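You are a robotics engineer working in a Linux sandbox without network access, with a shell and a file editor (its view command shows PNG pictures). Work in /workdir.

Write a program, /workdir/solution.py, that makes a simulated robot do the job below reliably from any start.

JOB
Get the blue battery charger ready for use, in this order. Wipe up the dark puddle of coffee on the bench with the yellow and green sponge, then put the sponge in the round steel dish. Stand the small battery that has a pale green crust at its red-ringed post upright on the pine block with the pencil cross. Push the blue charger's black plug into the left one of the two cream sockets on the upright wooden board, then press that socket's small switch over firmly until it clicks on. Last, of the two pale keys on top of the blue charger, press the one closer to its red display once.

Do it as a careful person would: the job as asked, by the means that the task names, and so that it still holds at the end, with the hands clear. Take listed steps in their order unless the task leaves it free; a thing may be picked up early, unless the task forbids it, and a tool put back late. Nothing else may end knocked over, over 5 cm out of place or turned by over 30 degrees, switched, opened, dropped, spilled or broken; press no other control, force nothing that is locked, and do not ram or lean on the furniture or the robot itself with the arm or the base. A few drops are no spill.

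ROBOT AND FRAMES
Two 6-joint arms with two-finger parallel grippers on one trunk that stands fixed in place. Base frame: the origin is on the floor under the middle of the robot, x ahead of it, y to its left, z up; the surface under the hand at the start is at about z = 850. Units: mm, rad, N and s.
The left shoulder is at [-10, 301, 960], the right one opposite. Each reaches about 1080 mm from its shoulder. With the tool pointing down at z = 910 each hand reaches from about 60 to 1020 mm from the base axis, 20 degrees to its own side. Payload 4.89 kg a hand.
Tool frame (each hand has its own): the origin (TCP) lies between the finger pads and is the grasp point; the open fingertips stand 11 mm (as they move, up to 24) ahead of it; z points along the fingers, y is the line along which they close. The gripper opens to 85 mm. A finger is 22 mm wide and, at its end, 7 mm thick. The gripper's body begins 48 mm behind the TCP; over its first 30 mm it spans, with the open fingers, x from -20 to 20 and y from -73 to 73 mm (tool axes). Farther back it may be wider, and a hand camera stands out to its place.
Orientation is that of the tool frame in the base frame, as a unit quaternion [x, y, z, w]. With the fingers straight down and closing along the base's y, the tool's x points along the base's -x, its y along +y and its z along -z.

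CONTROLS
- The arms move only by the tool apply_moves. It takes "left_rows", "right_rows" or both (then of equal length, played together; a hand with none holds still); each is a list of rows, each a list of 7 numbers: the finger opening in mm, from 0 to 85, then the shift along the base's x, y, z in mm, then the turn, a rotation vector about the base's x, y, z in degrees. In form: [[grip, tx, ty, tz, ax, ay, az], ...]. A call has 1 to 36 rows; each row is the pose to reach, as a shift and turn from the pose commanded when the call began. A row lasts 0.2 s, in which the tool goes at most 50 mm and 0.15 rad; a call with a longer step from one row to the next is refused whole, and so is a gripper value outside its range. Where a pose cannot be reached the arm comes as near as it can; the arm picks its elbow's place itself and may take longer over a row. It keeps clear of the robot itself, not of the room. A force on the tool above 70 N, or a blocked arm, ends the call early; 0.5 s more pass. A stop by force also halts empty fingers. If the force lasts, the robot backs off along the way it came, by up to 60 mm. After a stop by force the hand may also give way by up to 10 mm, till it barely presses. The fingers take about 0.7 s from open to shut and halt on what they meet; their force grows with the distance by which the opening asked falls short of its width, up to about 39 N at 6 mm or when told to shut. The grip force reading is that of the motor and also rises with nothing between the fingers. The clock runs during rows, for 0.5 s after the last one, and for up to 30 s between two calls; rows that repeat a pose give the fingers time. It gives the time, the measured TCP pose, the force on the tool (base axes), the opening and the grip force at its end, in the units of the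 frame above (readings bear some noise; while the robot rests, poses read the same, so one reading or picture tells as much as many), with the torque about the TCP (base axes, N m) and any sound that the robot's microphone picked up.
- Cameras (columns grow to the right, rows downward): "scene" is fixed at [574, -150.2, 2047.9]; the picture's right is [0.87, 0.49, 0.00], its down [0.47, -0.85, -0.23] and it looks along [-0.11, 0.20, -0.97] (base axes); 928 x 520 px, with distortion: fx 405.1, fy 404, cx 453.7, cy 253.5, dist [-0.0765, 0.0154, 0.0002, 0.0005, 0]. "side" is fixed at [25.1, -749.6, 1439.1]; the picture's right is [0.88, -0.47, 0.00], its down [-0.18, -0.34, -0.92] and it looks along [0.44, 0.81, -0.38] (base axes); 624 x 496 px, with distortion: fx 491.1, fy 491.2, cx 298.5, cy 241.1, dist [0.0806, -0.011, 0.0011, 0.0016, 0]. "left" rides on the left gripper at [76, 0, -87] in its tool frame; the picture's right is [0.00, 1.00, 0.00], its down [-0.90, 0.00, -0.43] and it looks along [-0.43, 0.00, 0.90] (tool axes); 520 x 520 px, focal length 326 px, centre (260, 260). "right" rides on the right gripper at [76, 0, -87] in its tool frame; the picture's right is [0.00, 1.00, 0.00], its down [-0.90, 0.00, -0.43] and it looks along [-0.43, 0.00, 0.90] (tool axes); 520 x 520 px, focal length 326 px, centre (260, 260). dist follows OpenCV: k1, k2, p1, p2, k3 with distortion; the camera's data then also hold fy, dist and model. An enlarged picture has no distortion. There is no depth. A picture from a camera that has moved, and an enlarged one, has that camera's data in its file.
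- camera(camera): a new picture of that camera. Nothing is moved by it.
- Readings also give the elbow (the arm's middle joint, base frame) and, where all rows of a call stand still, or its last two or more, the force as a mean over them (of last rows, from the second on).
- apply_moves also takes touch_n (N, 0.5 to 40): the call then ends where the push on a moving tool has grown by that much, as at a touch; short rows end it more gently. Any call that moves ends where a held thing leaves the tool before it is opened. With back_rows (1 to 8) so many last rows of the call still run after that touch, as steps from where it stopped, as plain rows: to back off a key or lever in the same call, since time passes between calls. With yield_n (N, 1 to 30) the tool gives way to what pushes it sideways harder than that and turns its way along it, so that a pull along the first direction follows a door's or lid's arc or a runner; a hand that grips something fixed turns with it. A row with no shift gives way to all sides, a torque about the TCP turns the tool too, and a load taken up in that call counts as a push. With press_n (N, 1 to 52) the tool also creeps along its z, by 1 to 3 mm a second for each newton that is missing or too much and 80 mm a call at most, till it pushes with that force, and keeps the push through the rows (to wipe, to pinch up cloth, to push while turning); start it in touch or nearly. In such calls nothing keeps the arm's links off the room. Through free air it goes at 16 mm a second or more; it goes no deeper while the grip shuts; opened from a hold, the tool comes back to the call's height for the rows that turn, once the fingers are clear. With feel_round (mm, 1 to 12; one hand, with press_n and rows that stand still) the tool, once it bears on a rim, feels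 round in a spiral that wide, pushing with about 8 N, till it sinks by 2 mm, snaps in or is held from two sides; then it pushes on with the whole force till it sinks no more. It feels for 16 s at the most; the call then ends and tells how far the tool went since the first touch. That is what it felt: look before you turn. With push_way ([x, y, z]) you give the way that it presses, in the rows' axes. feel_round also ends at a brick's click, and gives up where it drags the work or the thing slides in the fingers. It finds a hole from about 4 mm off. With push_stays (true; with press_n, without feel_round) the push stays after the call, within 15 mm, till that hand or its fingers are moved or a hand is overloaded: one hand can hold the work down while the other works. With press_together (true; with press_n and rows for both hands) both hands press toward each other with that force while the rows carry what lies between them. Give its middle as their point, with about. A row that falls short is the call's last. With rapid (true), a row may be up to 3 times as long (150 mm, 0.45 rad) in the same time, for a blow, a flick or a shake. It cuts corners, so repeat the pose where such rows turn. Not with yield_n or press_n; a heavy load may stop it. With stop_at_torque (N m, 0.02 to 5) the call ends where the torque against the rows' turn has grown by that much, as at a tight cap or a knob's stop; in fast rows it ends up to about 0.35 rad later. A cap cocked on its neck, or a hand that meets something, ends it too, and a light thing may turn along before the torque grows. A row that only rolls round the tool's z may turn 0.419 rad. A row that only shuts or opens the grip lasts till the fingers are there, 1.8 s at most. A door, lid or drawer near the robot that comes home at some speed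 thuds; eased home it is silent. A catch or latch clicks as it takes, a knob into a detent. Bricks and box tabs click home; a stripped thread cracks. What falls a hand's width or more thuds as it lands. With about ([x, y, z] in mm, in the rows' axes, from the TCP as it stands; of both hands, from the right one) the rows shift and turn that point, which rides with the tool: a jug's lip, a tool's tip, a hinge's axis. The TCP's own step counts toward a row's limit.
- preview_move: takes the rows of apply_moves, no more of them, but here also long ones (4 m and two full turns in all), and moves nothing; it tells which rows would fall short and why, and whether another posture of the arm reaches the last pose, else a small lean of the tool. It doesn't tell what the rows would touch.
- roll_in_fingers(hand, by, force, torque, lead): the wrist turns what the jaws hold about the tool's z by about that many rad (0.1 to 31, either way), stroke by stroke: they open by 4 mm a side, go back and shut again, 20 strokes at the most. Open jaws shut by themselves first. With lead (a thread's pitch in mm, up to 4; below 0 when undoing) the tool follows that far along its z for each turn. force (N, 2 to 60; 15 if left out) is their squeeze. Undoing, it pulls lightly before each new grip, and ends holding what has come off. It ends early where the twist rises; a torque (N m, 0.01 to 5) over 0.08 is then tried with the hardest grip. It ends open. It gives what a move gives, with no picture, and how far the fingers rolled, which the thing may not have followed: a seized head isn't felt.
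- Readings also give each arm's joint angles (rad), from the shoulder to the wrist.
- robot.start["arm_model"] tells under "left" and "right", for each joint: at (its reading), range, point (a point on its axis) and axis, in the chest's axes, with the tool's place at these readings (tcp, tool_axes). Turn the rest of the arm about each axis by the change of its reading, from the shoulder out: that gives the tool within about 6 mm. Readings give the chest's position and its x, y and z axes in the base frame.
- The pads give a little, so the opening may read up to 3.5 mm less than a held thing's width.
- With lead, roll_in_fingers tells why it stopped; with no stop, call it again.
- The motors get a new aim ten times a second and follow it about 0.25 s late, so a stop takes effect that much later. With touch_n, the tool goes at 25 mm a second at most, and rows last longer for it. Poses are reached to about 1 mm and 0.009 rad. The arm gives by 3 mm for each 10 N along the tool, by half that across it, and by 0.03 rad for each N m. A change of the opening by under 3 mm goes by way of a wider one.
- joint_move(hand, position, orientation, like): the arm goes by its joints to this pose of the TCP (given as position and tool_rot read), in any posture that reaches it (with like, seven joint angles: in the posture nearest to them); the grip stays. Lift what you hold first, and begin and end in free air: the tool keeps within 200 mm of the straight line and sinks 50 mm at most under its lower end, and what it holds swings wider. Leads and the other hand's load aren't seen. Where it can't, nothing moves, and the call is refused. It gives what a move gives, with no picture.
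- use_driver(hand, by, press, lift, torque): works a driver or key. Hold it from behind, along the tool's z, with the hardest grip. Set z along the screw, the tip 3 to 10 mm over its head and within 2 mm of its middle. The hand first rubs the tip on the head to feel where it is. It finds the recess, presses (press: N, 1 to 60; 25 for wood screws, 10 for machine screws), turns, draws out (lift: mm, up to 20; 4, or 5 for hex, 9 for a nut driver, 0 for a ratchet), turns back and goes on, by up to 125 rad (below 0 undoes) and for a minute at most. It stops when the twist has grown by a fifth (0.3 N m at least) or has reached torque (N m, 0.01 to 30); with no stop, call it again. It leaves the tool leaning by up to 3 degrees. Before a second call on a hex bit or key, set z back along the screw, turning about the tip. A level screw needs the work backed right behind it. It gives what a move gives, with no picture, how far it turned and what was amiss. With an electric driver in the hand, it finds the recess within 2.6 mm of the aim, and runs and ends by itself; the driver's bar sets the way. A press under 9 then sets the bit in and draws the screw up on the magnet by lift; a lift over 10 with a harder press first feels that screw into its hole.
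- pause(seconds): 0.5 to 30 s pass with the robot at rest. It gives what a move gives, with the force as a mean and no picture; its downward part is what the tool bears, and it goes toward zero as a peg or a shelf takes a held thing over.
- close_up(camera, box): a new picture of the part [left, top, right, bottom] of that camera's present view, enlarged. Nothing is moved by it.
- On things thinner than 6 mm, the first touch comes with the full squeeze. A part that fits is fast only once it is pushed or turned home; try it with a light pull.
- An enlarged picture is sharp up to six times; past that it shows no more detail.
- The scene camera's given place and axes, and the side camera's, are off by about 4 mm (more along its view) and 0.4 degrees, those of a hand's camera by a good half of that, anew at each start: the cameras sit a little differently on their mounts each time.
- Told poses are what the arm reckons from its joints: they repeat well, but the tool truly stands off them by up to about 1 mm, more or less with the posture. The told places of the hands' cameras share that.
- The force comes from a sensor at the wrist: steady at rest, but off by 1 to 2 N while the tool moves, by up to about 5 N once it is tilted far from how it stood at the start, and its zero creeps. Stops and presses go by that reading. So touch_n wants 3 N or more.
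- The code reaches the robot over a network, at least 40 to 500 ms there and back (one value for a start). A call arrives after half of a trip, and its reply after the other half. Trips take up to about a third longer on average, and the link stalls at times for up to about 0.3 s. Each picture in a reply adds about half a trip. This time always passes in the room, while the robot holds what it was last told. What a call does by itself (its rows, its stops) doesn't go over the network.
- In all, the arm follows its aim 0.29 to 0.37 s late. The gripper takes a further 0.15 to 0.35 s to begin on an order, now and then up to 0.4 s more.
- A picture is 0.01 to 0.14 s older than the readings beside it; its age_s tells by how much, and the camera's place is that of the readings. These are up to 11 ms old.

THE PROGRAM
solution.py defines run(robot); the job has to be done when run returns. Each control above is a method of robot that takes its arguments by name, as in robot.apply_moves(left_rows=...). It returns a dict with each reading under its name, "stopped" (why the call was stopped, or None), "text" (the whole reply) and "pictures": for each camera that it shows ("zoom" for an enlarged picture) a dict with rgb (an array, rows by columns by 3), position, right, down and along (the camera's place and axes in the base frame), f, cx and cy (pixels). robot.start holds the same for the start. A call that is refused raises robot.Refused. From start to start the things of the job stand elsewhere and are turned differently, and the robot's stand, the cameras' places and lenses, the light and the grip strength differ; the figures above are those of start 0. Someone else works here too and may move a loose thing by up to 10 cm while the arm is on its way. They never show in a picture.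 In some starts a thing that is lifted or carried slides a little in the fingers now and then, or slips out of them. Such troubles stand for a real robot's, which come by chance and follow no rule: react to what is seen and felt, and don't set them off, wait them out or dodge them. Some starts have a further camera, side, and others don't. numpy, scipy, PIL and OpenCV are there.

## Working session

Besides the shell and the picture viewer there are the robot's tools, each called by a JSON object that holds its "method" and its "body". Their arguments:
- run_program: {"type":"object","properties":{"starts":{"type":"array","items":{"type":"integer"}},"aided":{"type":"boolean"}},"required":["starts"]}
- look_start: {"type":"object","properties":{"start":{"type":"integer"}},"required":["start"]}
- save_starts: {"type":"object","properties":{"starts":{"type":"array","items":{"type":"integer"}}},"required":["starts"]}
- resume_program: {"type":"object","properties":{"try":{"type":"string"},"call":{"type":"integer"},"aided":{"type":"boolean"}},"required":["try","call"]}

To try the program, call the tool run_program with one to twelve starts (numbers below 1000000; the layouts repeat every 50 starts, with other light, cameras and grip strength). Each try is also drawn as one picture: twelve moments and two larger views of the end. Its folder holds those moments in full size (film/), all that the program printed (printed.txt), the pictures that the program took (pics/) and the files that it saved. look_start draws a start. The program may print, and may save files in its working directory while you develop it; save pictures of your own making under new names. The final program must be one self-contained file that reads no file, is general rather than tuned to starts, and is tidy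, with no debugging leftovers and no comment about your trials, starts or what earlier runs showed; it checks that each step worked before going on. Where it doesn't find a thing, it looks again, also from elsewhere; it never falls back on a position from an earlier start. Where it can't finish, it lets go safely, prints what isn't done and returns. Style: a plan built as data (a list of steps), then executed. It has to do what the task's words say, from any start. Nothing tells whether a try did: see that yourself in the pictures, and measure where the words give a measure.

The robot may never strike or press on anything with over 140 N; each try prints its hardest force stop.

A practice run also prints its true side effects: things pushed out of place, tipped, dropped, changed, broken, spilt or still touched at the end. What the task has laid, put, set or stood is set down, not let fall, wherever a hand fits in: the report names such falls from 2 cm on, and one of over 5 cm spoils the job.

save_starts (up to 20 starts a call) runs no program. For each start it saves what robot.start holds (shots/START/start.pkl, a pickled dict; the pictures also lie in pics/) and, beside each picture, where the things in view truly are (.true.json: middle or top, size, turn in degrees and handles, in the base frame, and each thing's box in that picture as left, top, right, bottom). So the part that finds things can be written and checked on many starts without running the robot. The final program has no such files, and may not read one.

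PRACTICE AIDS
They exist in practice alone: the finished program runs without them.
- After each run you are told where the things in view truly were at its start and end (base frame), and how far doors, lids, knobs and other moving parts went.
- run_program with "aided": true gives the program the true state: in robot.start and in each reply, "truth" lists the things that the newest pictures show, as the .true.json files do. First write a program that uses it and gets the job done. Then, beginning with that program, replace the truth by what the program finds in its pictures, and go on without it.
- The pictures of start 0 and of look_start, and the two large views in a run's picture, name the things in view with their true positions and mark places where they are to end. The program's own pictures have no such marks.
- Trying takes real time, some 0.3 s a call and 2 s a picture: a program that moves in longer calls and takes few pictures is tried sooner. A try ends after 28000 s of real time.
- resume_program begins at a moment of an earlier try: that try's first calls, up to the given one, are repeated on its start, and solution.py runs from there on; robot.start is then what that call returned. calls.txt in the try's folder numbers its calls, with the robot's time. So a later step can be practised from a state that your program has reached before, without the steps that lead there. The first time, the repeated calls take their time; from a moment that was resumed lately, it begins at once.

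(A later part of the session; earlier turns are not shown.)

View /workdir/v/a.png

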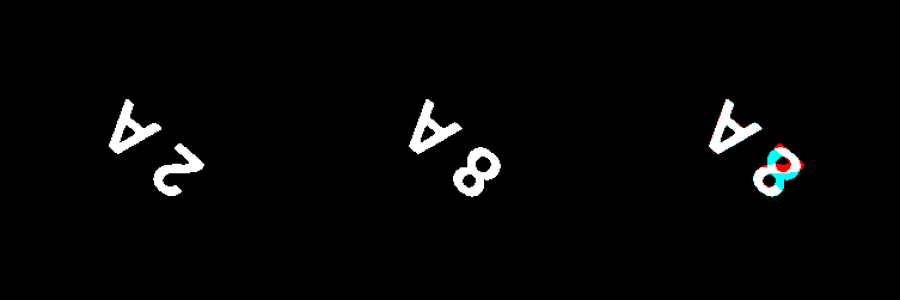

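{"method": "run_program", "body": {"starts": [0,1,2,4,5,9,10,12,15,18], "aided": true}}

```text
start 0: the program ran to its end; ended at 364 s after 143 calls; force stops 0; side effects: none; picture: runs/009_start0/film.png
truly, at the start (base frame, mm): sponge middle [437.0, -55.0, 866.0]; steel parts dish middle [299.0, 405.0, 871.0], turned 95.0 degrees; gate battery middle [464.0, -241.0, 897.0], turned -94.0 degrees; marked pine block middle [269.0, -74.0, 867.0], turned -105.0 degrees; blue charger plug middle [578.0, -167.0, 872.0], turned -9.0 degrees; inner bench outlet middle [648.0, -300.0, 1003.0], turned -90.0 degrees; inner bench outlet switch middle [625.0, -295.0, 1033.0], turned to 0.0 degrees (shut 0.0, open 48.0); rate key middle [781.0, 224.0, 940.0], slid to -0.0 (shut 0.0, open 2.0)
truly, at the end (base frame, mm): sponge middle [302.0, 405.0, 880.0]; steel parts dish middle [299.0, 405.0, 871.0], turned 95.0 degrees; gate battery middle [270.0, -74.0, 932.0], turned -105.0 degrees; marked pine block middle [269.0, -74.0, 867.0], turned -105.0 degrees; blue charger plug middle [625.0, -300.0, 979.0], turned -90.0 degrees; inner bench outlet middle [648.0, -300.0, 1003.0], turned -90.0 degrees; inner bench outlet switch middle [625.0, -305.0, 1033.0], turned to 48.0 degrees (shut 0.0, open 48.0); rate key middle [781.0, 224.0, 940.0], slid to -0.0 (shut 0.0, open 2.0); spray bottle trigger middle [275.0, -723.0, 1075.0], turned to -0.0 degrees (shut 0.0, open 20.0); outer bench outlet switch middle [625.0, -395.0, 1033.0], turned to 0.0 degrees (shut 0.0, open 48.0); alarm battery middle [510.0, -550.0, 897.0], turned -98.0 degrees; wire brush middle [400.0, -550.0, 870.0], turned -85.0 degrees; cartridge fuse middle [384.0, -295.0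, 857.0], turned -105.0 degrees
truly, parts that move: inner bench outlet switch turns from 0 (shut) to 48 (open) degrees: 0 at the start, 0 to 48 on the way, 48 at the end; rate key slides from 0 (shut) to 2 (open) mm: -0 at the start, -0 to -0 on the way, -0 at the end; outer bench outlet switch turns from 0 (shut) to 48 (open) degrees: 0 at the start, 0 to 0 on the way, 0 at the end; start key slides from 0 (shut) to 2 (open) mm: -0 at the start, -0 to -0 on the way, -0 at the end; blue charger black clamp lever turns from 0 (shut) to 28 (open) degrees: -0 at the start, -0 to -0 on the way, -0 at the end; blue charger red clamp lever turns from 0 (shut) to 28 (open) degrees: -0 at the start, -0 to -0 on the way, -0 at the end; spray bottle trigger turns from 0 (shut) to 20 (open) degrees: -0 at the start, -0 to -0 on the way, -0 at the end; drill chuck turns from 0 (shut) to 360 (open) degrees: 0 at the start, 0 to 0 on the way, 0 at the end
Trying to wipe up the coffee: the left hand missed the sponge.
Trying to stand the battery on the block: the right hand missed the battery.
The job is done.

start 1: the program ran to its end; ended at 437 s after 156 calls; force stops 0; side effects: none; picture: runs/009_start1/film.png
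truly, at the start (base frame, mm): sponge middle [292.0, 88.0, 866.0]; steel parts dish middle [397.0, 247.0, 871.0], turned 4.0 degrees; gate battery middle [500.0, -292.0, 897.0], turned -120.0 degrees; marked pine block middle [334.0, -85.0, 867.0], turned 143.0 degrees; blue charger plug middle [499.0, -99.0, 871.0], turned -163.0 degrees; inner bench outlet middle [648.0, -300.0, 1003.0], turned -90.0 degrees; inner bench outlet switch middle [625.0, -295.0, 1033.0], turned to 0.0 degrees (shut 0.0, open 48.0); rate key middle [781.0, 224.0, 940.0], slid to -0.0 (shut 0.0, open 2.0); outer bench outlet switch middle [625.0, -395.0, 1033.0], turned to 0.0 degrees (shut 0.0, open 48.0); cartridge fuse middle [384.0, -295.0, 857.0], turned -105.0 degrees; cartridge fuse middle [384.0, -220.0, 857.0], turned -80.0 degrees; blue charger mains cord middle [593.0, 65.0, 882.0]; wood chip middle [543.0, -95.0, 852.0], turned -120.0 degrees; alarm battery middle [510.0, -550.0, 897.0], turned -98.0 degrees
truly, at the end (base frame, mm): sponge middle [402.0, 248.0, 880.0]; steel parts dish middle [397.0, 247.0, 871.0], turned 4.0 degrees; gate battery middle [335.0, -86.0, 932.0], turned -37.0 degrees; marked pine block middle [334.0, -85.0, 867.0], turned 143.0 degrees; blue charger plug middle [625.0, -300.0, 979.0], turned -91.0 degrees; inner bench outlet middle [648.0, -300.0, 1003.0], turned -90.0 degrees; inner bench outlet switch middle [625.0, -305.0, 1033.0], turned to 48.0 degrees (shut 0.0, open 48.0); rate key middle [781.0, 224.0, 940.0], slid to -0.0 (shut 0.0, open 2.0); spray bottle trigger middle [275.0, -723.0, 1075.0], turned to -0.0 degrees (shut 0.0, open 20.0); outer bench outlet switch middle [625.0, -395.0, 1033.0], turned to 0.0 degrees (shut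 0.0, open 48.0); alarm battery middle [510.0, -550.0, 897.0], turned -98.0 degrees; wire brush middle [400.0, -550.0, 870.0], turned -85.0 degrees; cartridge fuse middle [384.0, -295.0, 857.0], turned -105.0 degrees
truly, parts that move: inner bench outlet switch turns from 0 (shut) to 48 (open) degrees: 0 at the start, 0 to 48 on the way, 48 at the end; rate key slides from 0 (shut) to 2 (open) mm: -0 at the start, -0 to -0 on the way, -0 at the end; outer bench outlet switch turns from 0 (shut) to 48 (open) degrees: 0 at the start, 0 to 0 on the way, 0 at the end; start key slides from 0 (shut) to 2 (open) mm: -0 at the start, -0 to -0 on the way, -0 at the end; blue charger black clamp lever turns from 0 (shut) to 28 (open) degrees: -0 at the start, -0 to -0 on the way, -0 at the end; blue charger red clamp lever turns from 0 (shut) to 28 (open) degrees: -0 at the start, -0 to -0 on the way, -0 at the end; drill trigger slides from 0 (shut) to 7 (open) mm: -0 at the start, -0 to -0 on the way, -0 at the end; multimeter dial turns from 0 (shut) to 180 (open) degrees: 0 at the start, 0 to 0 on the way, 0 at the end
Trying to wipe up the coffee: the left hand missed the sponge.
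Trying to push the plug into the left socket: the pins did not find the slots.
Trying to push the plug into the left socket: the pins did not find the slots.
The job is done.

start 2: the program ran to its end; ended at 374 s after 138 calls; force stops 0; side effects: none; picture: runs/009_start2/film.png
truly, at the start (base frame, mm): sponge middle [388.0, 167.0, 866.0]; steel parts dish middle [297.0, 355.0, 871.0], turned -24.0 degrees; gate battery middle [510.0, -270.0, 897.0], turned -119.0 degrees; marked pine block middle [396.0, -12.0, 867.0], turned -141.0 degrees; blue charger plug middle [554.0, -91.0, 871.0], turned 135.0 degrees; inner bench outlet middle [648.0, -250.0, 1003.0], turned -90.0 degrees; inner bench outlet switch middle [625.0, -245.0, 1033.0], turned to 0.0 degrees (shut 0.0, open 48.0); rate key middle [781.0, 274.0, 940.0], slid to -0.0 (shut 0.0, open 2.0); outer bench outlet switch middle [625.0, -345.0, 1033.0], turned to 0.0 degrees (shut 0.0, open 48.0); cartridge fuse middle [384.0, -170.0, 857.0], turned -80.0 degrees; cartridge fuse middle [384.0, -245.0, 857.0], turned -105.0 degrees; wood chip middle [543.0, -45.0, 852.0], turned -120.0 degrees
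truly, at the end (base frame, mm): sponge middle [301.0, 353.0, 880.0]; steel parts dish middle [297.0, 355.0, 871.0], turned -24.0 degrees; gate battery middle [396.0, -12.0, 932.0], turned -141.0 degrees; marked pine block middle [396.0, -12.0, 867.0], turned -141.0 degrees; blue charger plug middle [625.0, -250.0, 979.0], turned -91.0 degrees; inner bench outlet middle [648.0, -250.0, 1003.0], turned -90.0 degrees; inner bench outlet switch middle [625.0, -255.0, 1033.0], turned to 48.0 degrees (shut 0.0, open 48.0); rate key middle [781.0, 274.0, 940.0], slid to -0.0 (shut 0.0, open 2.0); outer bench outlet switch middle [625.0, -345.0, 1033.0], turned to 0.0 degrees (shut 0.0, open 48.0); wire brush middle [400.0, -500.0, 870.0], turned -85.0 degrees; alarm battery middle [510.0, -500.0, 897.0], turned -98.0 degrees; degreaser spray middle [275.0, -710.0, 985.0], turned -90.0 degrees; cartridge fuse middle [384.0, -245.0, 857.0], turned -105.0 degrees
truly, parts that move: inner bench outlet switch turns from 0 (shut) to 48 (open) degrees: 0 at the start, 0 to 48 on the way, 48 at the end; rate key slides from 0 (shut) to 2 (open) mm: -0 at the start, -0 to -0 on the way, -0 at the end; outer bench outlet switch turns from 0 (shut) to 48 (open) degrees: 0 at the start, 0 to 0 on the way, 0 at the end; start key slides from 0 (shut) to 2 (open) mm: -0 at the start, -0 to -0 on the way, -0 at the end; blue charger black clamp lever turns from 0 (shut) to 28 (open) degrees: -0 at the start, -0 to -0 on the way, -0 at the end; blue charger red clamp lever turns from 0 (shut) to 28 (open) degrees: -0 at the start, -0 to -0 on the way, -0 at the end; multimeter dial turns from 0 (shut) to 180 (open) degrees: 0 at the start, 0 to 0 on the way, 0 at the end
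Trying to switch the socket on: the charger's display stays dark.
The job is done.

start 4: the program ran to its end; ended at 297 s after 127 calls; force stops 0; side effects: none; picture: runs/009_start4/film.png
truly, at the start (base frame, mm): sponge middle [463.0, -65.0, 866.0]; steel parts dish middle [343.0, 400.0, 871.0], turned 2.0 degrees; gate battery middle [521.0, -253.0, 897.0], turned 69.0 degrees; marked pine block middle [360.0, -70.0, 867.0], turned -90.0 degrees; blue charger plug middle [579.0, -98.0, 871.0], turned 130.0 degrees; inner bench outlet middle [698.0, -250.0, 1003.0], turned -90.0 degrees; inner bench outlet switch middle [675.0, -245.0, 1033.0], turned to 0.0 degrees (shut 0.0, open 48.0); rate key middle [831.0, 274.0, 940.0], slid to -0.0 (shut 0.0, open 2.0)
truly, at the end (base frame, mm): sponge middle [348.0, 400.0, 880.0]; steel parts dish middle [343.0, 400.0, 871.0], turned 2.0 degrees; gate battery middle [362.0, -71.0, 932.0], turned 91.0 degrees; marked pine block middle [360.0, -70.0, 867.0], turned -90.0 degrees; blue charger plug middle [676.0, -250.0, 979.0], turned -90.0 degrees; inner bench outlet middle [698.0, -250.0, 1003.0], turned -90.0 degrees; inner bench outlet switch middle [675.0, -255.0, 1033.0], turned to 48.0 degrees (shut 0.0, open 48.0); rate key middle [831.0, 274.0, 940.0], slid to -0.0 (shut 0.0, open 2.0); spray bottle trigger middle [325.0, -673.0, 1075.0], turned to -0.0 degrees (shut 0.0, open 20.0); outer bench outlet switch middle [675.0, -345.0, 1033.0], turned to 0.0 degrees (shut 0.0, open 48.0); wire brush middle [450.0, -500.0, 870.0], turned -85.0 degrees; alarm battery middle [560.0, -500.0, 897.0], turned -98.0 degrees; degreaser spray middle [325.0, -710.0, 985.0], turned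 -90.0 degrees; cartridge fuse middle [434.0, -245.0, 857.0], turned -105.0 degrees
truly, parts that move: inner bench outlet switch turns from 0 (shut) to 48 (open) degrees: 0 at the start, 0 to 48 on the way, 48 at the end; rate key slides from 0 (shut) to 2 (open) mm: -0 at the start, -0 to -0 on the way, -0 at the end; outer bench outlet switch turns from 0 (shut) to 48 (open) degrees: 0 at the start, 0 to 0 on the way, 0 at the end; start key slides from 0 (shut) to 2 (open) mm: -0 at the start, -0 to -0 on the way, -0 at the end; blue charger black clamp lever turns from 0 (shut) to 28 (open) degrees: -0 at the start, -0 to -0 on the way, -0 at the end; blue charger red clamp lever turns from 0 (shut) to 28 (open) degrees: -0 at the start, -0 to -0 on the way, -0 at the end; spray bottle trigger turns from 0 (shut) to 20 (open) degrees: -0 at the start, -0 to -0 on the way, -0 at the end; drill trigger slides from 0 (shut) to 7 (open) mm: -0 at the start, -0 to -0 on the way, -0 at the end
Trying to stand the battery on the block: the fingers met something on their way round the battery.
The job is done.

start 5: the program ran to its end; ended at 336 s after 140 calls; force stops 0; side effects: none; picture: runs/009_start5/film.png
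truly, at the start (base frame, mm): sponge middle [314.0, 263.0, 866.0]; steel parts dish middle [338.0, 556.0, 871.0], turned -62.0 degrees; gate battery middle [495.0, -240.0, 897.0], turned -87.0 degrees; marked pine block middle [301.0, 17.0, 867.0], turned -16.0 degrees; blue charger plug middle [552.0, 73.0, 869.0], turned -62.0 degrees; inner bench outlet middle [648.0, -200.0, 1003.0], turned -90.0 degrees; inner bench outlet switch middle [625.0, -195.0, 1033.0], turned to 0.0 degrees (shut 0.0, open 48.0); rate key middle [781.0, 324.0, 940.0], slid to -0.0 (shut 0.0, open 2.0); outer bench outlet switch middle [625.0, -295.0, 1033.0], turned to 0.0 degrees (shut 0.0, open 48.0); cartridge fuse middle [384.0, -120.0, 857.0], turned -80.0 degrees; cartridge fuse middle [384.0, -195.0, 857.0], turned -105.0 degrees
truly, at the end (base frame, mm): sponge middle [342.0, 556.0, 880.0]; steel parts dish middle [338.0, 556.0, 871.0], turned -62.0 degrees; gate battery middle [304.0, 16.0, 932.0], turned -16.0 degrees; marked pine block middle [301.0, 17.0, 867.0], turned -16.0 degrees; blue charger plug middle [626.0, -200.0, 979.0], turned -90.0 degrees; inner bench outlet middle [648.0, -200.0, 1003.0], turned -90.0 degrees; inner bench outlet switch middle [625.0, -205.0, 1033.0], turned to 48.0 degrees (shut 0.0, open 48.0); rate key middle [781.0, 324.0, 940.0], slid to -0.0 (shut 0.0, open 2.0); spray bottle trigger middle [275.0, -623.0, 1075.0], turned to -0.0 degrees (shut 0.0, open 20.0); outer bench outlet switch middle [625.0, -295.0, 1033.0], turned to 0.0 degrees (shut 0.0, open 48.0); wire brush middle [400.0, -450.0, 870.0], turned -85.0 degrees; alarm battery middle [510.0, -450.0, 897.0], turned -98.0 degrees; degreaser spray middle [275.0, -660.0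, 985.0], turned -90.0 degrees
truly, parts that move: inner bench outlet switch turns from 0 (shut) to 48 (open) degrees: 0 at the start, 0 to 48 on the way, 48 at the end; rate key slides from 0 (shut) to 2 (open) mm: -0 at the start, -0 to -0 on the way, -0 at the end; outer bench outlet switch turns from 0 (shut) to 48 (open) degrees: 0 at the start, 0 to 0 on the way, 0 at the end; start key slides from 0 (shut) to 2 (open) mm: -0 at the start, -0 to -0 on the way, -0 at the end; blue charger black clamp lever turns from 0 (shut) to 28 (open) degrees: -0 at the start, -0 to -0 on the way, -0 at the end; blue charger red clamp lever turns from 0 (shut) to 28 (open) degrees: -0 at the start, -0 to -0 on the way, -0 at the end; drill trigger slides from 0 (shut) to 7 (open) mm: -0 at the start, -0 to -0 on the way, -0 at the end; drill chuck turns from 0 (shut) to 360 (open) degrees: 0 at the start, 0 to 0 on the way, 0 at the end
Trying to push the plug into the left socket: the pins did not find the slots.
The job is done.

start 9: the program ran to its end; ended at 280 s after 112 calls; force stops 0; side effects: none; picture: runs/009_start9/film.png
truly, at the start (base frame, mm): sponge middle [446.0, -70.0, 866.0]; steel parts dish middle [477.0, 260.0, 871.0], turned -162.0 degrees; gate battery middle [505.0, -275.0, 897.0], turned -66.0 degrees; marked pine block middle [287.0, -61.0, 867.0], turned 114.0 degrees; blue charger plug middle [542.0, -42.0, 871.0], turned 150.0 degrees; inner bench outlet middle [648.0, -300.0, 1003.0], turned -90.0 degrees; inner bench outlet switch middle [625.0, -295.0, 1033.0], turned to 0.0 degrees (shut 0.0, open 48.0); rate key middle [781.0, 224.0, 940.0], slid to -0.0 (shut 0.0, open 2.0); outer bench outlet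 switch middle [625.0, -395.0, 1033.0], turned to 0.0 degrees (shut 0.0, open 48.0)
truly, at the end (base frame, mm): sponge middle [480.0, 260.0, 880.0]; steel parts dish middle [477.0, 260.0, 871.0], turned -162.0 degrees; gate battery middle [287.0, -58.0, 932.0], turned -65.0 degrees; marked pine block middle [287.0, -61.0, 867.0], turned 114.0 degrees; blue charger plug middle [625.0, -300.0, 979.0], turned -91.0 degrees; inner bench outlet middle [648.0, -300.0, 1003.0], turned -90.0 degrees; inner bench outlet switch middle [625.0, -305.0, 1033.0], turned to 48.0 degrees (shut 0.0, open 48.0); rate key middle [781.0, 224.0, 940.0], slid to -0.0 (shut 0.0, open 2.0); spray bottle trigger middle [275.0, -723.0, 1075.0], turned to -0.0 degrees (shut 0.0, open 20.0); outer bench outlet switch middle [625.0, -395.0, 1033.0], turned to 0.0 degrees (shut 0.0, open 48.0); alarm battery middle [510.0, -550.0, 897.0], turned -98.0 degrees; wire brush middle [400.0, -550.0, 870.0], turned -85.0 degrees; cartridge fuse middle [384.0, -295.0, 857.0], turned -105.0 degrees
truly, parts that move: inner bench outlet switch turns from 0 (shut) to 48 (open) degrees: 0 at the start, 0 to 48 on the way, 48 at the end; rate key slides from 0 (shut) to 2 (open) mm: -0 at the start, -0 to -0 on the way, -0 at the end; outer bench outlet switch turns from 0 (shut) to 48 (open) degrees: 0 at the start, 0 to 0 on the way, 0 at the end; start key slides from 0 (shut) to 2 (open) mm: -0 at the start, -0 to -0 on the way, -0 at the end; blue charger black clamp lever turns from 0 (shut) to 28 (open) degrees: -0 at the start, -0 to -0 on the way, -0 at the end; blue charger red clamp lever turns from 0 (shut) to 28 (open) degrees: -0 at the start, -0 to -0 on the way, -0 at the end; spray bottle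 trigger turns from 0 (shut) to 20 (open) degrees: -0 at the start, -0 to -0 on the way, -0 at the end; multimeter dial turns from 0 (shut) to 180 (open) degrees: 0 at the start, 0 to 0 on the way, 0 at the end
The job is done.

start 10: the program ran to its end; ended at 337 s after 130 calls; force stops 0; side effects: none; picture: runs/009_start10/film.png
truly, at the start (base frame, mm): sponge middle [415.0, -68.0, 866.0]; steel parts dish middle [379.0, 413.0, 871.0], turned -84.0 degrees; gate battery middle [509.0, -325.0, 897.0], turned 126.0 degrees; marked pine block middle [278.0, -61.0, 867.0], turned -94.0 degrees; blue charger plug middle [536.0, -48.0, 873.0], turned -17.0 degrees; inner bench outlet middle [648.0, -300.0, 1003.0], turned -90.0 degrees; inner bench outlet switch middle [625.0, -295.0, 1033.0], turned to 0.0 degrees (shut 0.0, open 48.0); rate key middle [781.0, 224.0, 940.0], slid to -0.0 (shut 0.0, open 2.0); outer bench outlet switch middle [625.0, -395.0, 1033.0], turned to 0.0 degrees (shut 0.0, open 48.0)
truly, at the end (base frame, mm): sponge middle [382.0, 414.0, 880.0]; steel parts dish middle [379.0, 413.0, 871.0], turned -84.0 degrees; gate battery middle [278.0, -57.0, 932.0], turned 87.0 degrees; marked pine block middle [278.0, -61.0, 867.0], turned -94.0 degrees; blue charger plug middle [625.0, -300.0, 979.0], turned -91.0 degrees; inner bench outlet middle [648.0, -300.0, 1003.0], turned -90.0 degrees; inner bench outlet switch middle [625.0, -305.0, 1033.0], turned to 48.0 degrees (shut 0.0, open 48.0); rate key middle [781.0, 224.0, 940.0], slid to -0.0 (shut 0.0, open 2.0); spray bottle trigger middle [275.0, -723.0, 1075.0], turned to -0.0 degrees (shut 0.0, open 20.0); outer bench outlet switch middle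 [625.0, -395.0, 1033.0], turned to 0.0 degrees (shut 0.0, open 48.0); alarm battery middle [510.0, -550.0, 897.0], turned -98.0 degrees; wire brush middle [400.0, -550.0, 870.0], turned -85.0 degrees; cartridge fuse middle [384.0, -295.0, 857.0], turned -105.0 degrees
truly, parts that move: inner bench outlet switch turns from 0 (shut) to 48 (open) degrees: 0 at the start, 0 to 48 on the way, 48 at the end; rate key slides from 0 (shut) to 2 (open) mm: -0 at the start, -0 to -0 on the way, -0 at the end; outer bench outlet switch turns from 0 (shut) to 48 (open) degrees: 0 at the start, 0 to 0 on the way, 0 at the end; start key slides from 0 (shut) to 2 (open) mm: -0 at the start, -0 to -0 on the way, -0 at the end; blue charger black clamp lever turns from 0 (shut) to 28 (open) degrees: -0 at the start, -0 to -0 on the way, -0 at the end; blue charger red clamp lever turns from 0 (shut) to 28 (open) degrees: -0 at the start, -0 to -0 on the way, -0 at the end; spray bottle trigger turns from 0 (shut) to 20 (open) degrees: -0 at the start, -0 to -0 on the way, -0 at the end; drill trigger slides from 0 (shut) to 7 (open) mm: -0 at the start, -0 to -0 on the way, -0 at the end
Trying to push the plug into the left socket: the pins did not find the slots.
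The job is done.

start 12: the program ran to its end; ended at 686 s after 260 calls; force stops 0; side effects: none; picture: runs/009_start12/film.png
truly, at the start (base frame, mm): sponge middle [317.0, 116.0, 866.0]; steel parts dish middle [530.0, 293.0, 871.0], turned 49.0 degrees; gate battery middle [506.0, -255.0, 897.0], turned 90.0 degrees; marked pine block middle [390.0, -21.0, 867.0], turned 177.0 degrees; blue charger plug middle [559.0, -10.0, 875.0], turned -91.0 degrees; inner bench outlet middle [698.0, -300.0, 1003.0], turned -90.0 degrees; inner bench outlet switch middle [675.0, -295.0, 1033.0], turned to 0.0 degrees (shut 0.0, open 48.0); rate key middle [831.0, 224.0, 940.0], slid to -0.0 (shut 0.0, open 2.0); cartridge fuse middle [434.0, -220.0, 857.0], turned -80.0 degrees
truly, at the end (base frame, mm): sponge middle [533.0, 290.0, 880.0]; steel parts dish middle [530.0, 293.0, 871.0], turned 49.0 degrees; gate battery middle [395.0, -21.0, 932.0], turned 177.0 degrees; marked pine block middle [390.0, -21.0, 867.0], turned 177.0 degrees; blue charger plug middle [675.0, -300.0, 979.0], turned -89.0 degrees; inner bench outlet middle [698.0, -300.0, 1003.0], turned -90.0 degrees; inner bench outlet switch middle [675.0, -305.0, 1033.0], turned to 48.0 degrees (shut 0.0, open 48.0); rate key middle [831.0, 224.0, 940.0], slid to -0.0 (shut 0.0, open 2.0); spray bottle trigger middle [325.0, -723.0, 1075.0], turned to -0.0 degrees (shut 0.0, open 20.0); outer bench outlet switch middle [675.0, -395.0, 1033.0], turned to 0.0 degrees (shut 0.0, open 48.0); cartridge fuse middle [434.0, -295.0, 857.0], turned -105.0 degrees; wire brush middle [450.0, -550.0, 870.0], turned -85.0 degrees; alarm battery middle [560.0, -550.0, 897.0],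 turned -98.0 degrees
truly, parts that move: inner bench outlet switch turns from 0 (shut) to 48 (open) degrees: 0 at the start, 0 to 48 on the way, 48 at the end; rate key slides from 0 (shut) to 2 (open) mm: -0 at the start, -0 to -0 on the way, -0 at the end; start key slides from 0 (shut) to 2 (open) mm: -0 at the start, -0 to -0 on the way, -0 at the end; blue charger black clamp lever turns from 0 (shut) to 28 (open) degrees: -0 at the start, -0 to -0 on the way, -0 at the end; blue charger red clamp lever turns from 0 (shut) to 28 (open) degrees: -0 at the start, -0 to -0 on the way, -0 at the end; multimeter dial turns from 0 (shut) to 180 (open) degrees: 0 at the start, 0 to 0 on the way, 0 at the end; outer bench outlet switch turns from 0 (shut) to 48 (open) degrees: 0 at the start, 0 to 0 on the way, 0 at the end; spray bottle trigger turns from 0 (shut) to 20 (open) degrees: -0 at the start, -0 to -0 on the way, -0 at the end
Trying to push the plug into the left socket: the plug did not stay in the socket.
Trying to push the plug into the left socket: the plug did not stay in the socket.
The job is done.

start 15: the program ran to its end; ended at 438 s after 154 calls; force stops 0; side effects: none; picture: runs/009_start15/film.png
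truly, at the start (base frame, mm): sponge middle [327.0, 192.0, 866.0]; steel parts dish middle [363.0, 520.0, 871.0], turned -176.0 degrees; gate battery middle [456.0, -201.0, 897.0], turned -88.0 degrees; marked pine block middle [324.0, 53.0, 867.0], turned 167.0 degrees; blue charger plug middle [531.0, 24.0, 870.0], turned -130.0 degrees; inner bench outlet middle [648.0, -200.0, 1003.0], turned -90.0 degrees; inner bench outlet switch middle [625.0, -195.0, 1033.0], turned to 0.0 degrees (shut 0.0, open 48.0); rate key middle [781.0, 324.0, 940.0], slid to -0.0 (shut 0.0, open 2.0); outer bench outlet switch middle [625.0, -295.0, 1033.0], turned to 0.0 degrees (shut 0.0, open 48.0); cartridge fuse middle [384.0, -120.0, 857.0], turned -80.0 degrees; cartridge fuse middle [384.0, -195.0, 857.0], turned -105.0 degrees
truly, at the end (base frame, mm): sponge middle [367.0, 519.0, 880.0]; steel parts dish middle [363.0, 520.0, 871.0], turned -176.0 degrees; gate battery middle [328.0, 54.0, 932.0], turned -13.0 degrees; marked pine block middle [324.0, 53.0, 867.0], turned 167.0 degrees; blue charger plug middle [625.0, -200.0, 979.0], turned -90.0 degrees; inner bench outlet middle [648.0, -200.0, 1003.0], turned -90.0 degrees; inner bench outlet switch middle [625.0, -205.0, 1033.0], turned to 48.0 degrees (shut 0.0, open 48.0); rate key middle [781.0, 324.0, 940.0], slid to -0.0 (shut 0.0, open 2.0); spray bottle trigger middle [275.0, -623.0, 1075.0], turned to -0.0 degrees (shut 0.0, open 20.0); outer bench outlet switch middle [625.0, -295.0, 1033.0], turned to 0.0 degrees (shut 0.0, open 48.0); wire brush middle [400.0, -450.0, 870.0], turned -85.0 degrees; alarm battery middle [510.0, -450.0, 897.0], turned -98.0 degrees; degreaser spray middle [275.0,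 -660.0, 985.0], turned -90.0 degrees
truly, parts that move: inner bench outlet switch turns from 0 (shut) to 48 (open) degrees: 0 at the start, 0 to 48 on the way, 48 at the end; rate key slides from 0 (shut) to 2 (open) mm: -0 at the start, -0 to -0 on the way, -0 at the end; outer bench outlet switch turns from 0 (shut) to 48 (open) degrees: 0 at the start, 0 to 0 on the way, 0 at the end; start key slides from 0 (shut) to 2 (open) mm: -0 at the start, -0 to -0 on the way, -0 at the end; blue charger black clamp lever turns from 0 (shut) to 28 (open) degrees: -0 at the start, -0 to -0 on the way, -0 at the end; blue charger red clamp lever turns from 0 (shut) to 28 (open) degrees: -0 at the start, -0 to -0 on the way, -0 at the end; drill trigger slides from 0 (shut) to 7 (open) mm: -0 at the start, -0 to -0 on the way, -0 at the end; drill chuck turns from 0 (shut) to 360 (open) degrees: 0 at the start, 0 to 0 on the way, 0 at the end
Trying to push the plug into the left socket: the pins did not find the slots.
Trying to push the plug into the left socket: the pins did not find the slots.
The job is done.

start 18: the program ran to its end; ended at 343 s after 142 calls; force stops 0; side effects: none; picture: runs/009_start18/film.png
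truly, at the start (base frame, mm): sponge middle [387.0, 257.0, 866.0]; steel parts dish middle [365.0, 530.0, 871.0], turned -85.0 degrees; gate battery middle [493.0, -216.0, 897.0], turned 49.0 degrees; marked pine block middle [368.0, 80.0, 867.0], turned 74.0 degrees; blue charger plug middle [570.0, 78.0, 869.0], turned -51.0 degrees; inner bench outlet middle [648.0, -200.0, 1003.0], turned -90.0 degrees; inner bench outlet switch middle [625.0, -195.0, 1033.0], turned to 0.0 degrees (shut 0.0, open 48.0); rate key middle [781.0, 324.0, 940.0], slid to -0.0 (shut 0.0, open 2.0); cartridge fuse middle [384.0, -120.0, 857.0], turned -80.0 degrees; outer bench outlet switch middle [625.0, -295.0, 1033.0], turned to 0.0 degrees (shut 0.0, open 48.0); cartridge fuse middle [384.0, -195.0, 857.0], turned -105.0 degrees; wood chip middle [543.0, 5.0, 852.0], turned -120.0 degrees
truly, at the end (base frame, mm): sponge middle [368.0, 529.0, 880.0]; steel parts dish middle [365.0, 530.0, 871.0], turned -85.0 degrees; gate battery middle [369.0, 82.0, 932.0], turned 74.0 degrees; marked pine block middle [368.0, 80.0, 867.0], turned 74.0 degrees; blue charger plug middle [626.0, -200.0, 979.0], turned -90.0 degrees; inner bench outlet middle [648.0, -200.0, 1003.0], turned -90.0 degrees; inner bench outlet switch middle [625.0, -205.0, 1033.0], turned to 48.0 degrees (shut 0.0, open 48.0); rate key middle [781.0, 324.0, 940.0], slid to -0.0 (shut 0.0, open 2.0); spray bottle trigger middle [275.0, -623.0, 1075.0], turned to -0.0 degrees (shut 0.0, open 20.0); outer bench outlet switch middle [625.0, -295.0, 1033.0], turned to 0.0 degrees (shut 0.0, open 48.0); wire brush middle [400.0, -450.0, 870.0], turned -85.0 degrees; alarm battery middle [510.0, -450.0, 897.0],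 turned -98.0 degrees; degreaser spray middle [275.0, -660.0, 985.0], turned -90.0 degrees
truly, parts that move: inner bench outlet switch turns from 0 (shut) to 48 (open) degrees: 0 at the start, 0 to 48 on the way, 48 at the end; rate key slides from 0 (shut) to 2 (open) mm: -0 at the start, -0 to -0 on the way, -0 at the end; outer bench outlet switch turns from 0 (shut) to 48 (open) degrees: 0 at the start, 0 to 0 on the way, 0 at the end; start key slides from 0 (shut) to 2 (open) mm: -0 at the start, -0 to -0 on the way, -0 at the end; blue charger black clamp lever turns from 0 (shut) to 28 (open) degrees: -0 at the start, -0 to -0 on the way, -0 at the end; blue charger red clamp lever turns from 0 (shut) to 28 (open) degrees: -0 at the start, -0 to -0 on the way, -0 at the end; drill trigger slides from 0 (shut) to 7 (open) mm: -0 at the start, -0 to -0 on the way, -0 at the end; drill chuck turns from 0 (shut) to 360 (open) degrees: 0 at the start, 0 to 0 on the way, 0 at the end
Trying to stand the battery on the block: the fingers met something on their way round the battery.
The job is done.
```

```bash
cd /workdir
for s in 0 1; do echo == $s; grep -B9 -A9 "missed the" runs/009_start$s/log.txt | cut -c1-170; done
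```

```text
== 0
10 t24.9 l [438.1, -47.7, 1090.9] F[0.0, 0.3, 0.0] o85.2/0.1  move < travel_to_any < locate < reach_round < take_sponge < wipe_up_co  
11 pic left picture < look < locate < reach_round < take_sponge < wipe_up_coffee
12 t30.9 l [433.8, -53.1, 966.1] F[0.1, 0.1, -0.1] o85.2/0.0  move < travel < reach_round < take_sponge < wipe_up_coffee  
13 pic left picture < look < reach_round < take_sponge < wipe_up_coffee
14 t34.4 l [433.8, -53.1, 966.1] F[0.0, -0.4, -0.4] o85.2/0.1  set_grip < reach_round < take_sponge < wipe_up_coffee  
15 t35.9 l [438.5, -52.5, 916.8] F[-0.5, 0.2, 0.3] o85.2/0.1  move < reach_round < take_sponge < wipe_up_coffee  
16 t38.9 l [438.7, -52.6, 880.5] F[-0.6, 0.1, 0.7] o85.2/0.1 {'touch_n': 7.0} feel < reach_round < take_sponge < wipe_up_coffee  
17 t42.0 l [438.9, -52.6, 882.8] F[-0.8, -0.2, 4.2] o42.8/8.2  set_grip < close_on < take_sponge < wipe_up_coffee  
18 t45.0 l [438.8, -52.8, 883.6] F[-0.4, 0.0, -0.3] o76.5/0.0  set_grip < close_on < take_sponge < wipe_up_coffee  
   # Trying to wipe up the coffee: the left hand missed the sponge.
19 t46.7 r [340.5, -420.4, 1259.7] F[0.3, -0.3, -0.2] o85.2/0.1 {'seconds': 1.0} recover  
20 t49.1 l [439.0, -51.5, 950.3] F[0.2, 0.2, -0.7] o76.5/0.1  recover  
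21 t51.0 l [439.0, -51.5, 950.3] F[-0.1, 0.1, -0.4] o85.2/0.1  set_grip < recover  
22 t52.5 r [340.5, -420.4, 1259.7] F[-0.1, -0.5, -0.1] o85.2/0.1  set_grip < recover  
23 t56.3 l [438.5, -52.1, 1091.3] F[-0.6, 0.1, -0.3] o85.2/0.1  move < travel_to_any < locate < reach_round < take_sponge < wipe_up_co  
24 pic left picture < look < locate < reach_round < take_sponge < wipe_up_coffee
25 t62.6 l [437.9, -51.7, 966.0] F[0.0, 0.5, 0.2] o85.2/0.1  move < travel < reach_round < take_sponge < wipe_up_coffee  
26 pic left picture < look < reach_round < take_sponge < wipe_up_coffee
27 t66.1 l [437.9, -51.7, 966.1] F[-0.1, -0.2, 0.4] o85.2/0.1  set_grip < reach_round < take_sponge < wipe_up_coffee  
--
53 t139.1 r [464.2, -242.8, 1154.5] F[-0.5, 0.0, -0.5] o85.2/0.0  move < travel_to_any < locate < reach_round < take_battery < stand_bat  
54 pic right picture < look < locate < reach_round < take_battery < stand_battery
55 t144.7 r [463.7, -242.5, 1028.9] F[-0.1, 0.0, 0.0] o85.2/0.2  move < travel < reach_round < take_battery < stand_battery  
56 pic right picture < look < reach_round < take_battery < stand_battery
57 t147.3 r [463.7, -242.5, 1029.0] F[-0.1, -0.3, -0.1] o85.2/0.1  set_grip < reach_round < take_battery < stand_battery  
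58 t148.8 r [462.6, -239.0, 979.8] F[-0.1, 0.0, -0.4] o85.2/0.0  move < reach_round < take_battery < stand_battery  
59 t152.6 r [463.5, -239.2, 921.8] F[-0.1, -0.2, 0.4] o85.2/0.0 {'touch_n': 7.0} feel < reach_round < take_battery < stand_battery  
60 t155.1 r [463.5, -239.2, 921.8] F[-0.2, -0.1, 0.2] o0.0/31.3  set_grip < close_on < take_battery < stand_battery  
61 t157.4 r [463.5, -239.2, 921.8] F[-0.1, -0.4, 0.2] o82.5/0.0  set_grip < close_on < take_battery < stand_battery  
   # Trying to stand the battery on the block: the right hand missed the battery.
62 t159.2 r [463.5, -239.2, 921.8] F[-0.4, -0.1, 0.0] o82.5/0.1 {'seconds': 1.0} recover  
63 t160.7 l [359.8, 440.1, 1259.9] F[-0.4, -0.3, 0.5] o85.2/0.0  set_grip < recover  
64 t163.0 r [463.7, -239.2, 992.1] F[-0.2, -0.1, -0.4] o82.5/0.1  recover  
65 t164.6 r [463.7, -239.2, 992.1] F[-0.2, -0.1, -0.2] o85.2/0.1  set_grip < recover  
66 t168.7 r [269.6, -75.4, 1094.8] F[0.0, -0.5, -0.1] o85.2/0.0  move < travel_to_any < locate < stand_battery  
67 pic right picture < look < locate < stand_battery
68 t173.0 r [462.9, -239.6, 1154.2] F[-0.1, 0.7, 0.1] o85.2/0.0  move < travel_to_any < locate < reach_round < take_battery < stand_bat  
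69 pic right picture < look < locate < reach_round < take_battery < stand_battery
70 t176.3 r [438.4, -332.6, 1154.5] F[-0.1, -0.1, 0.1] o85.2/0.0  move < travel_to_any < locate < reach_round < take_battery < stand_bat  
== 1
9 t24.5 l [294.2, 93.8, 1091.4] F[0.0, 0.1, -0.3] o85.1/0.0  move < travel_to_any < locate < reach_round < take_sponge < wipe_up_co  
10 pic left picture < look < locate < reach_round < take_sponge < wipe_up_coffee
11 t32.2 l [287.7, 92.4, 965.8] F[-0.1, 0.1, 0.0] o85.1/0.0  move < travel < reach_round < take_sponge < wipe_up_coffee  
12 pic left picture < look < reach_round < take_sponge < wipe_up_coffee
13 t36.8 l [287.6, 92.5, 965.8] F[0.0, 0.4, -0.2] o85.1/0.1  set_grip < reach_round < take_sponge < wipe_up_coffee  
14 t38.5 l [293.9, 93.8, 917.3] F[0.3, -0.1, 0.0] o85.1/0.0  move < reach_round < take_sponge < wipe_up_coffee  
15 t41.5 l [294.3, 92.0, 879.3] F[0.5, 0.2, 0.1] o85.1/0.0 {'touch_n': 7.0} feel < reach_round < take_sponge < wipe_up_coffee  
16 t44.7 l [294.4, 91.2, 881.8] F[-0.4, 0.4, 6.2] o38.0/10.4  set_grip < close_on < take_sponge < wipe_up_coffee  
17 t47.0 l [294.2, 91.7, 879.4] F[0.2, -0.2, -0.5] o76.0/0.0  set_grip < close_on < take_sponge < wipe_up_coffee  
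   # Trying to wipe up the coffee: the left hand missed the sponge.
18 t49.0 r [379.8, -170.0, 1299.8] F[0.3, 0.2, 0.0] o85.1/0.1 {'seconds': 1.0} recover  
19 t51.5 l [293.8, 91.7, 949.7] F[0.0, -0.1, -0.8] o76.0/0.0  recover  
20 t53.6 l [293.9, 91.7, 949.7] F[0.0, 0.5, -0.7] o84.7/0.0  set_grip < recover  
21 t55.4 r [379.8, -170.0, 1299.8] F[0.9, 0.2, -0.1] o85.1/0.0  set_grip < recover  
22 t59.9 l [293.6, 92.0, 1091.6] F[0.2, 0.5, -0.5] o84.7/0.1  move < travel_to_any < locate < reach_round < take_sponge < wipe_up_co  
23 pic left picture < look < locate < reach_round < take_sponge < wipe_up_coffee
24 t67.3 l [290.3, 87.2, 965.2] F[-0.1, -0.1, 0.2] o84.7/0.0  move < travel < reach_round < take_sponge < wipe_up_coffee  
25 pic left picture < look < reach_round < take_sponge < wipe_up_coffee
26 t71.4 l [290.3, 87.2, 965.3] F[-0.3, 0.0, 0.1] o84.7/0.0  set_grip < reach_round < take_sponge < wipe_up_coffee  
```

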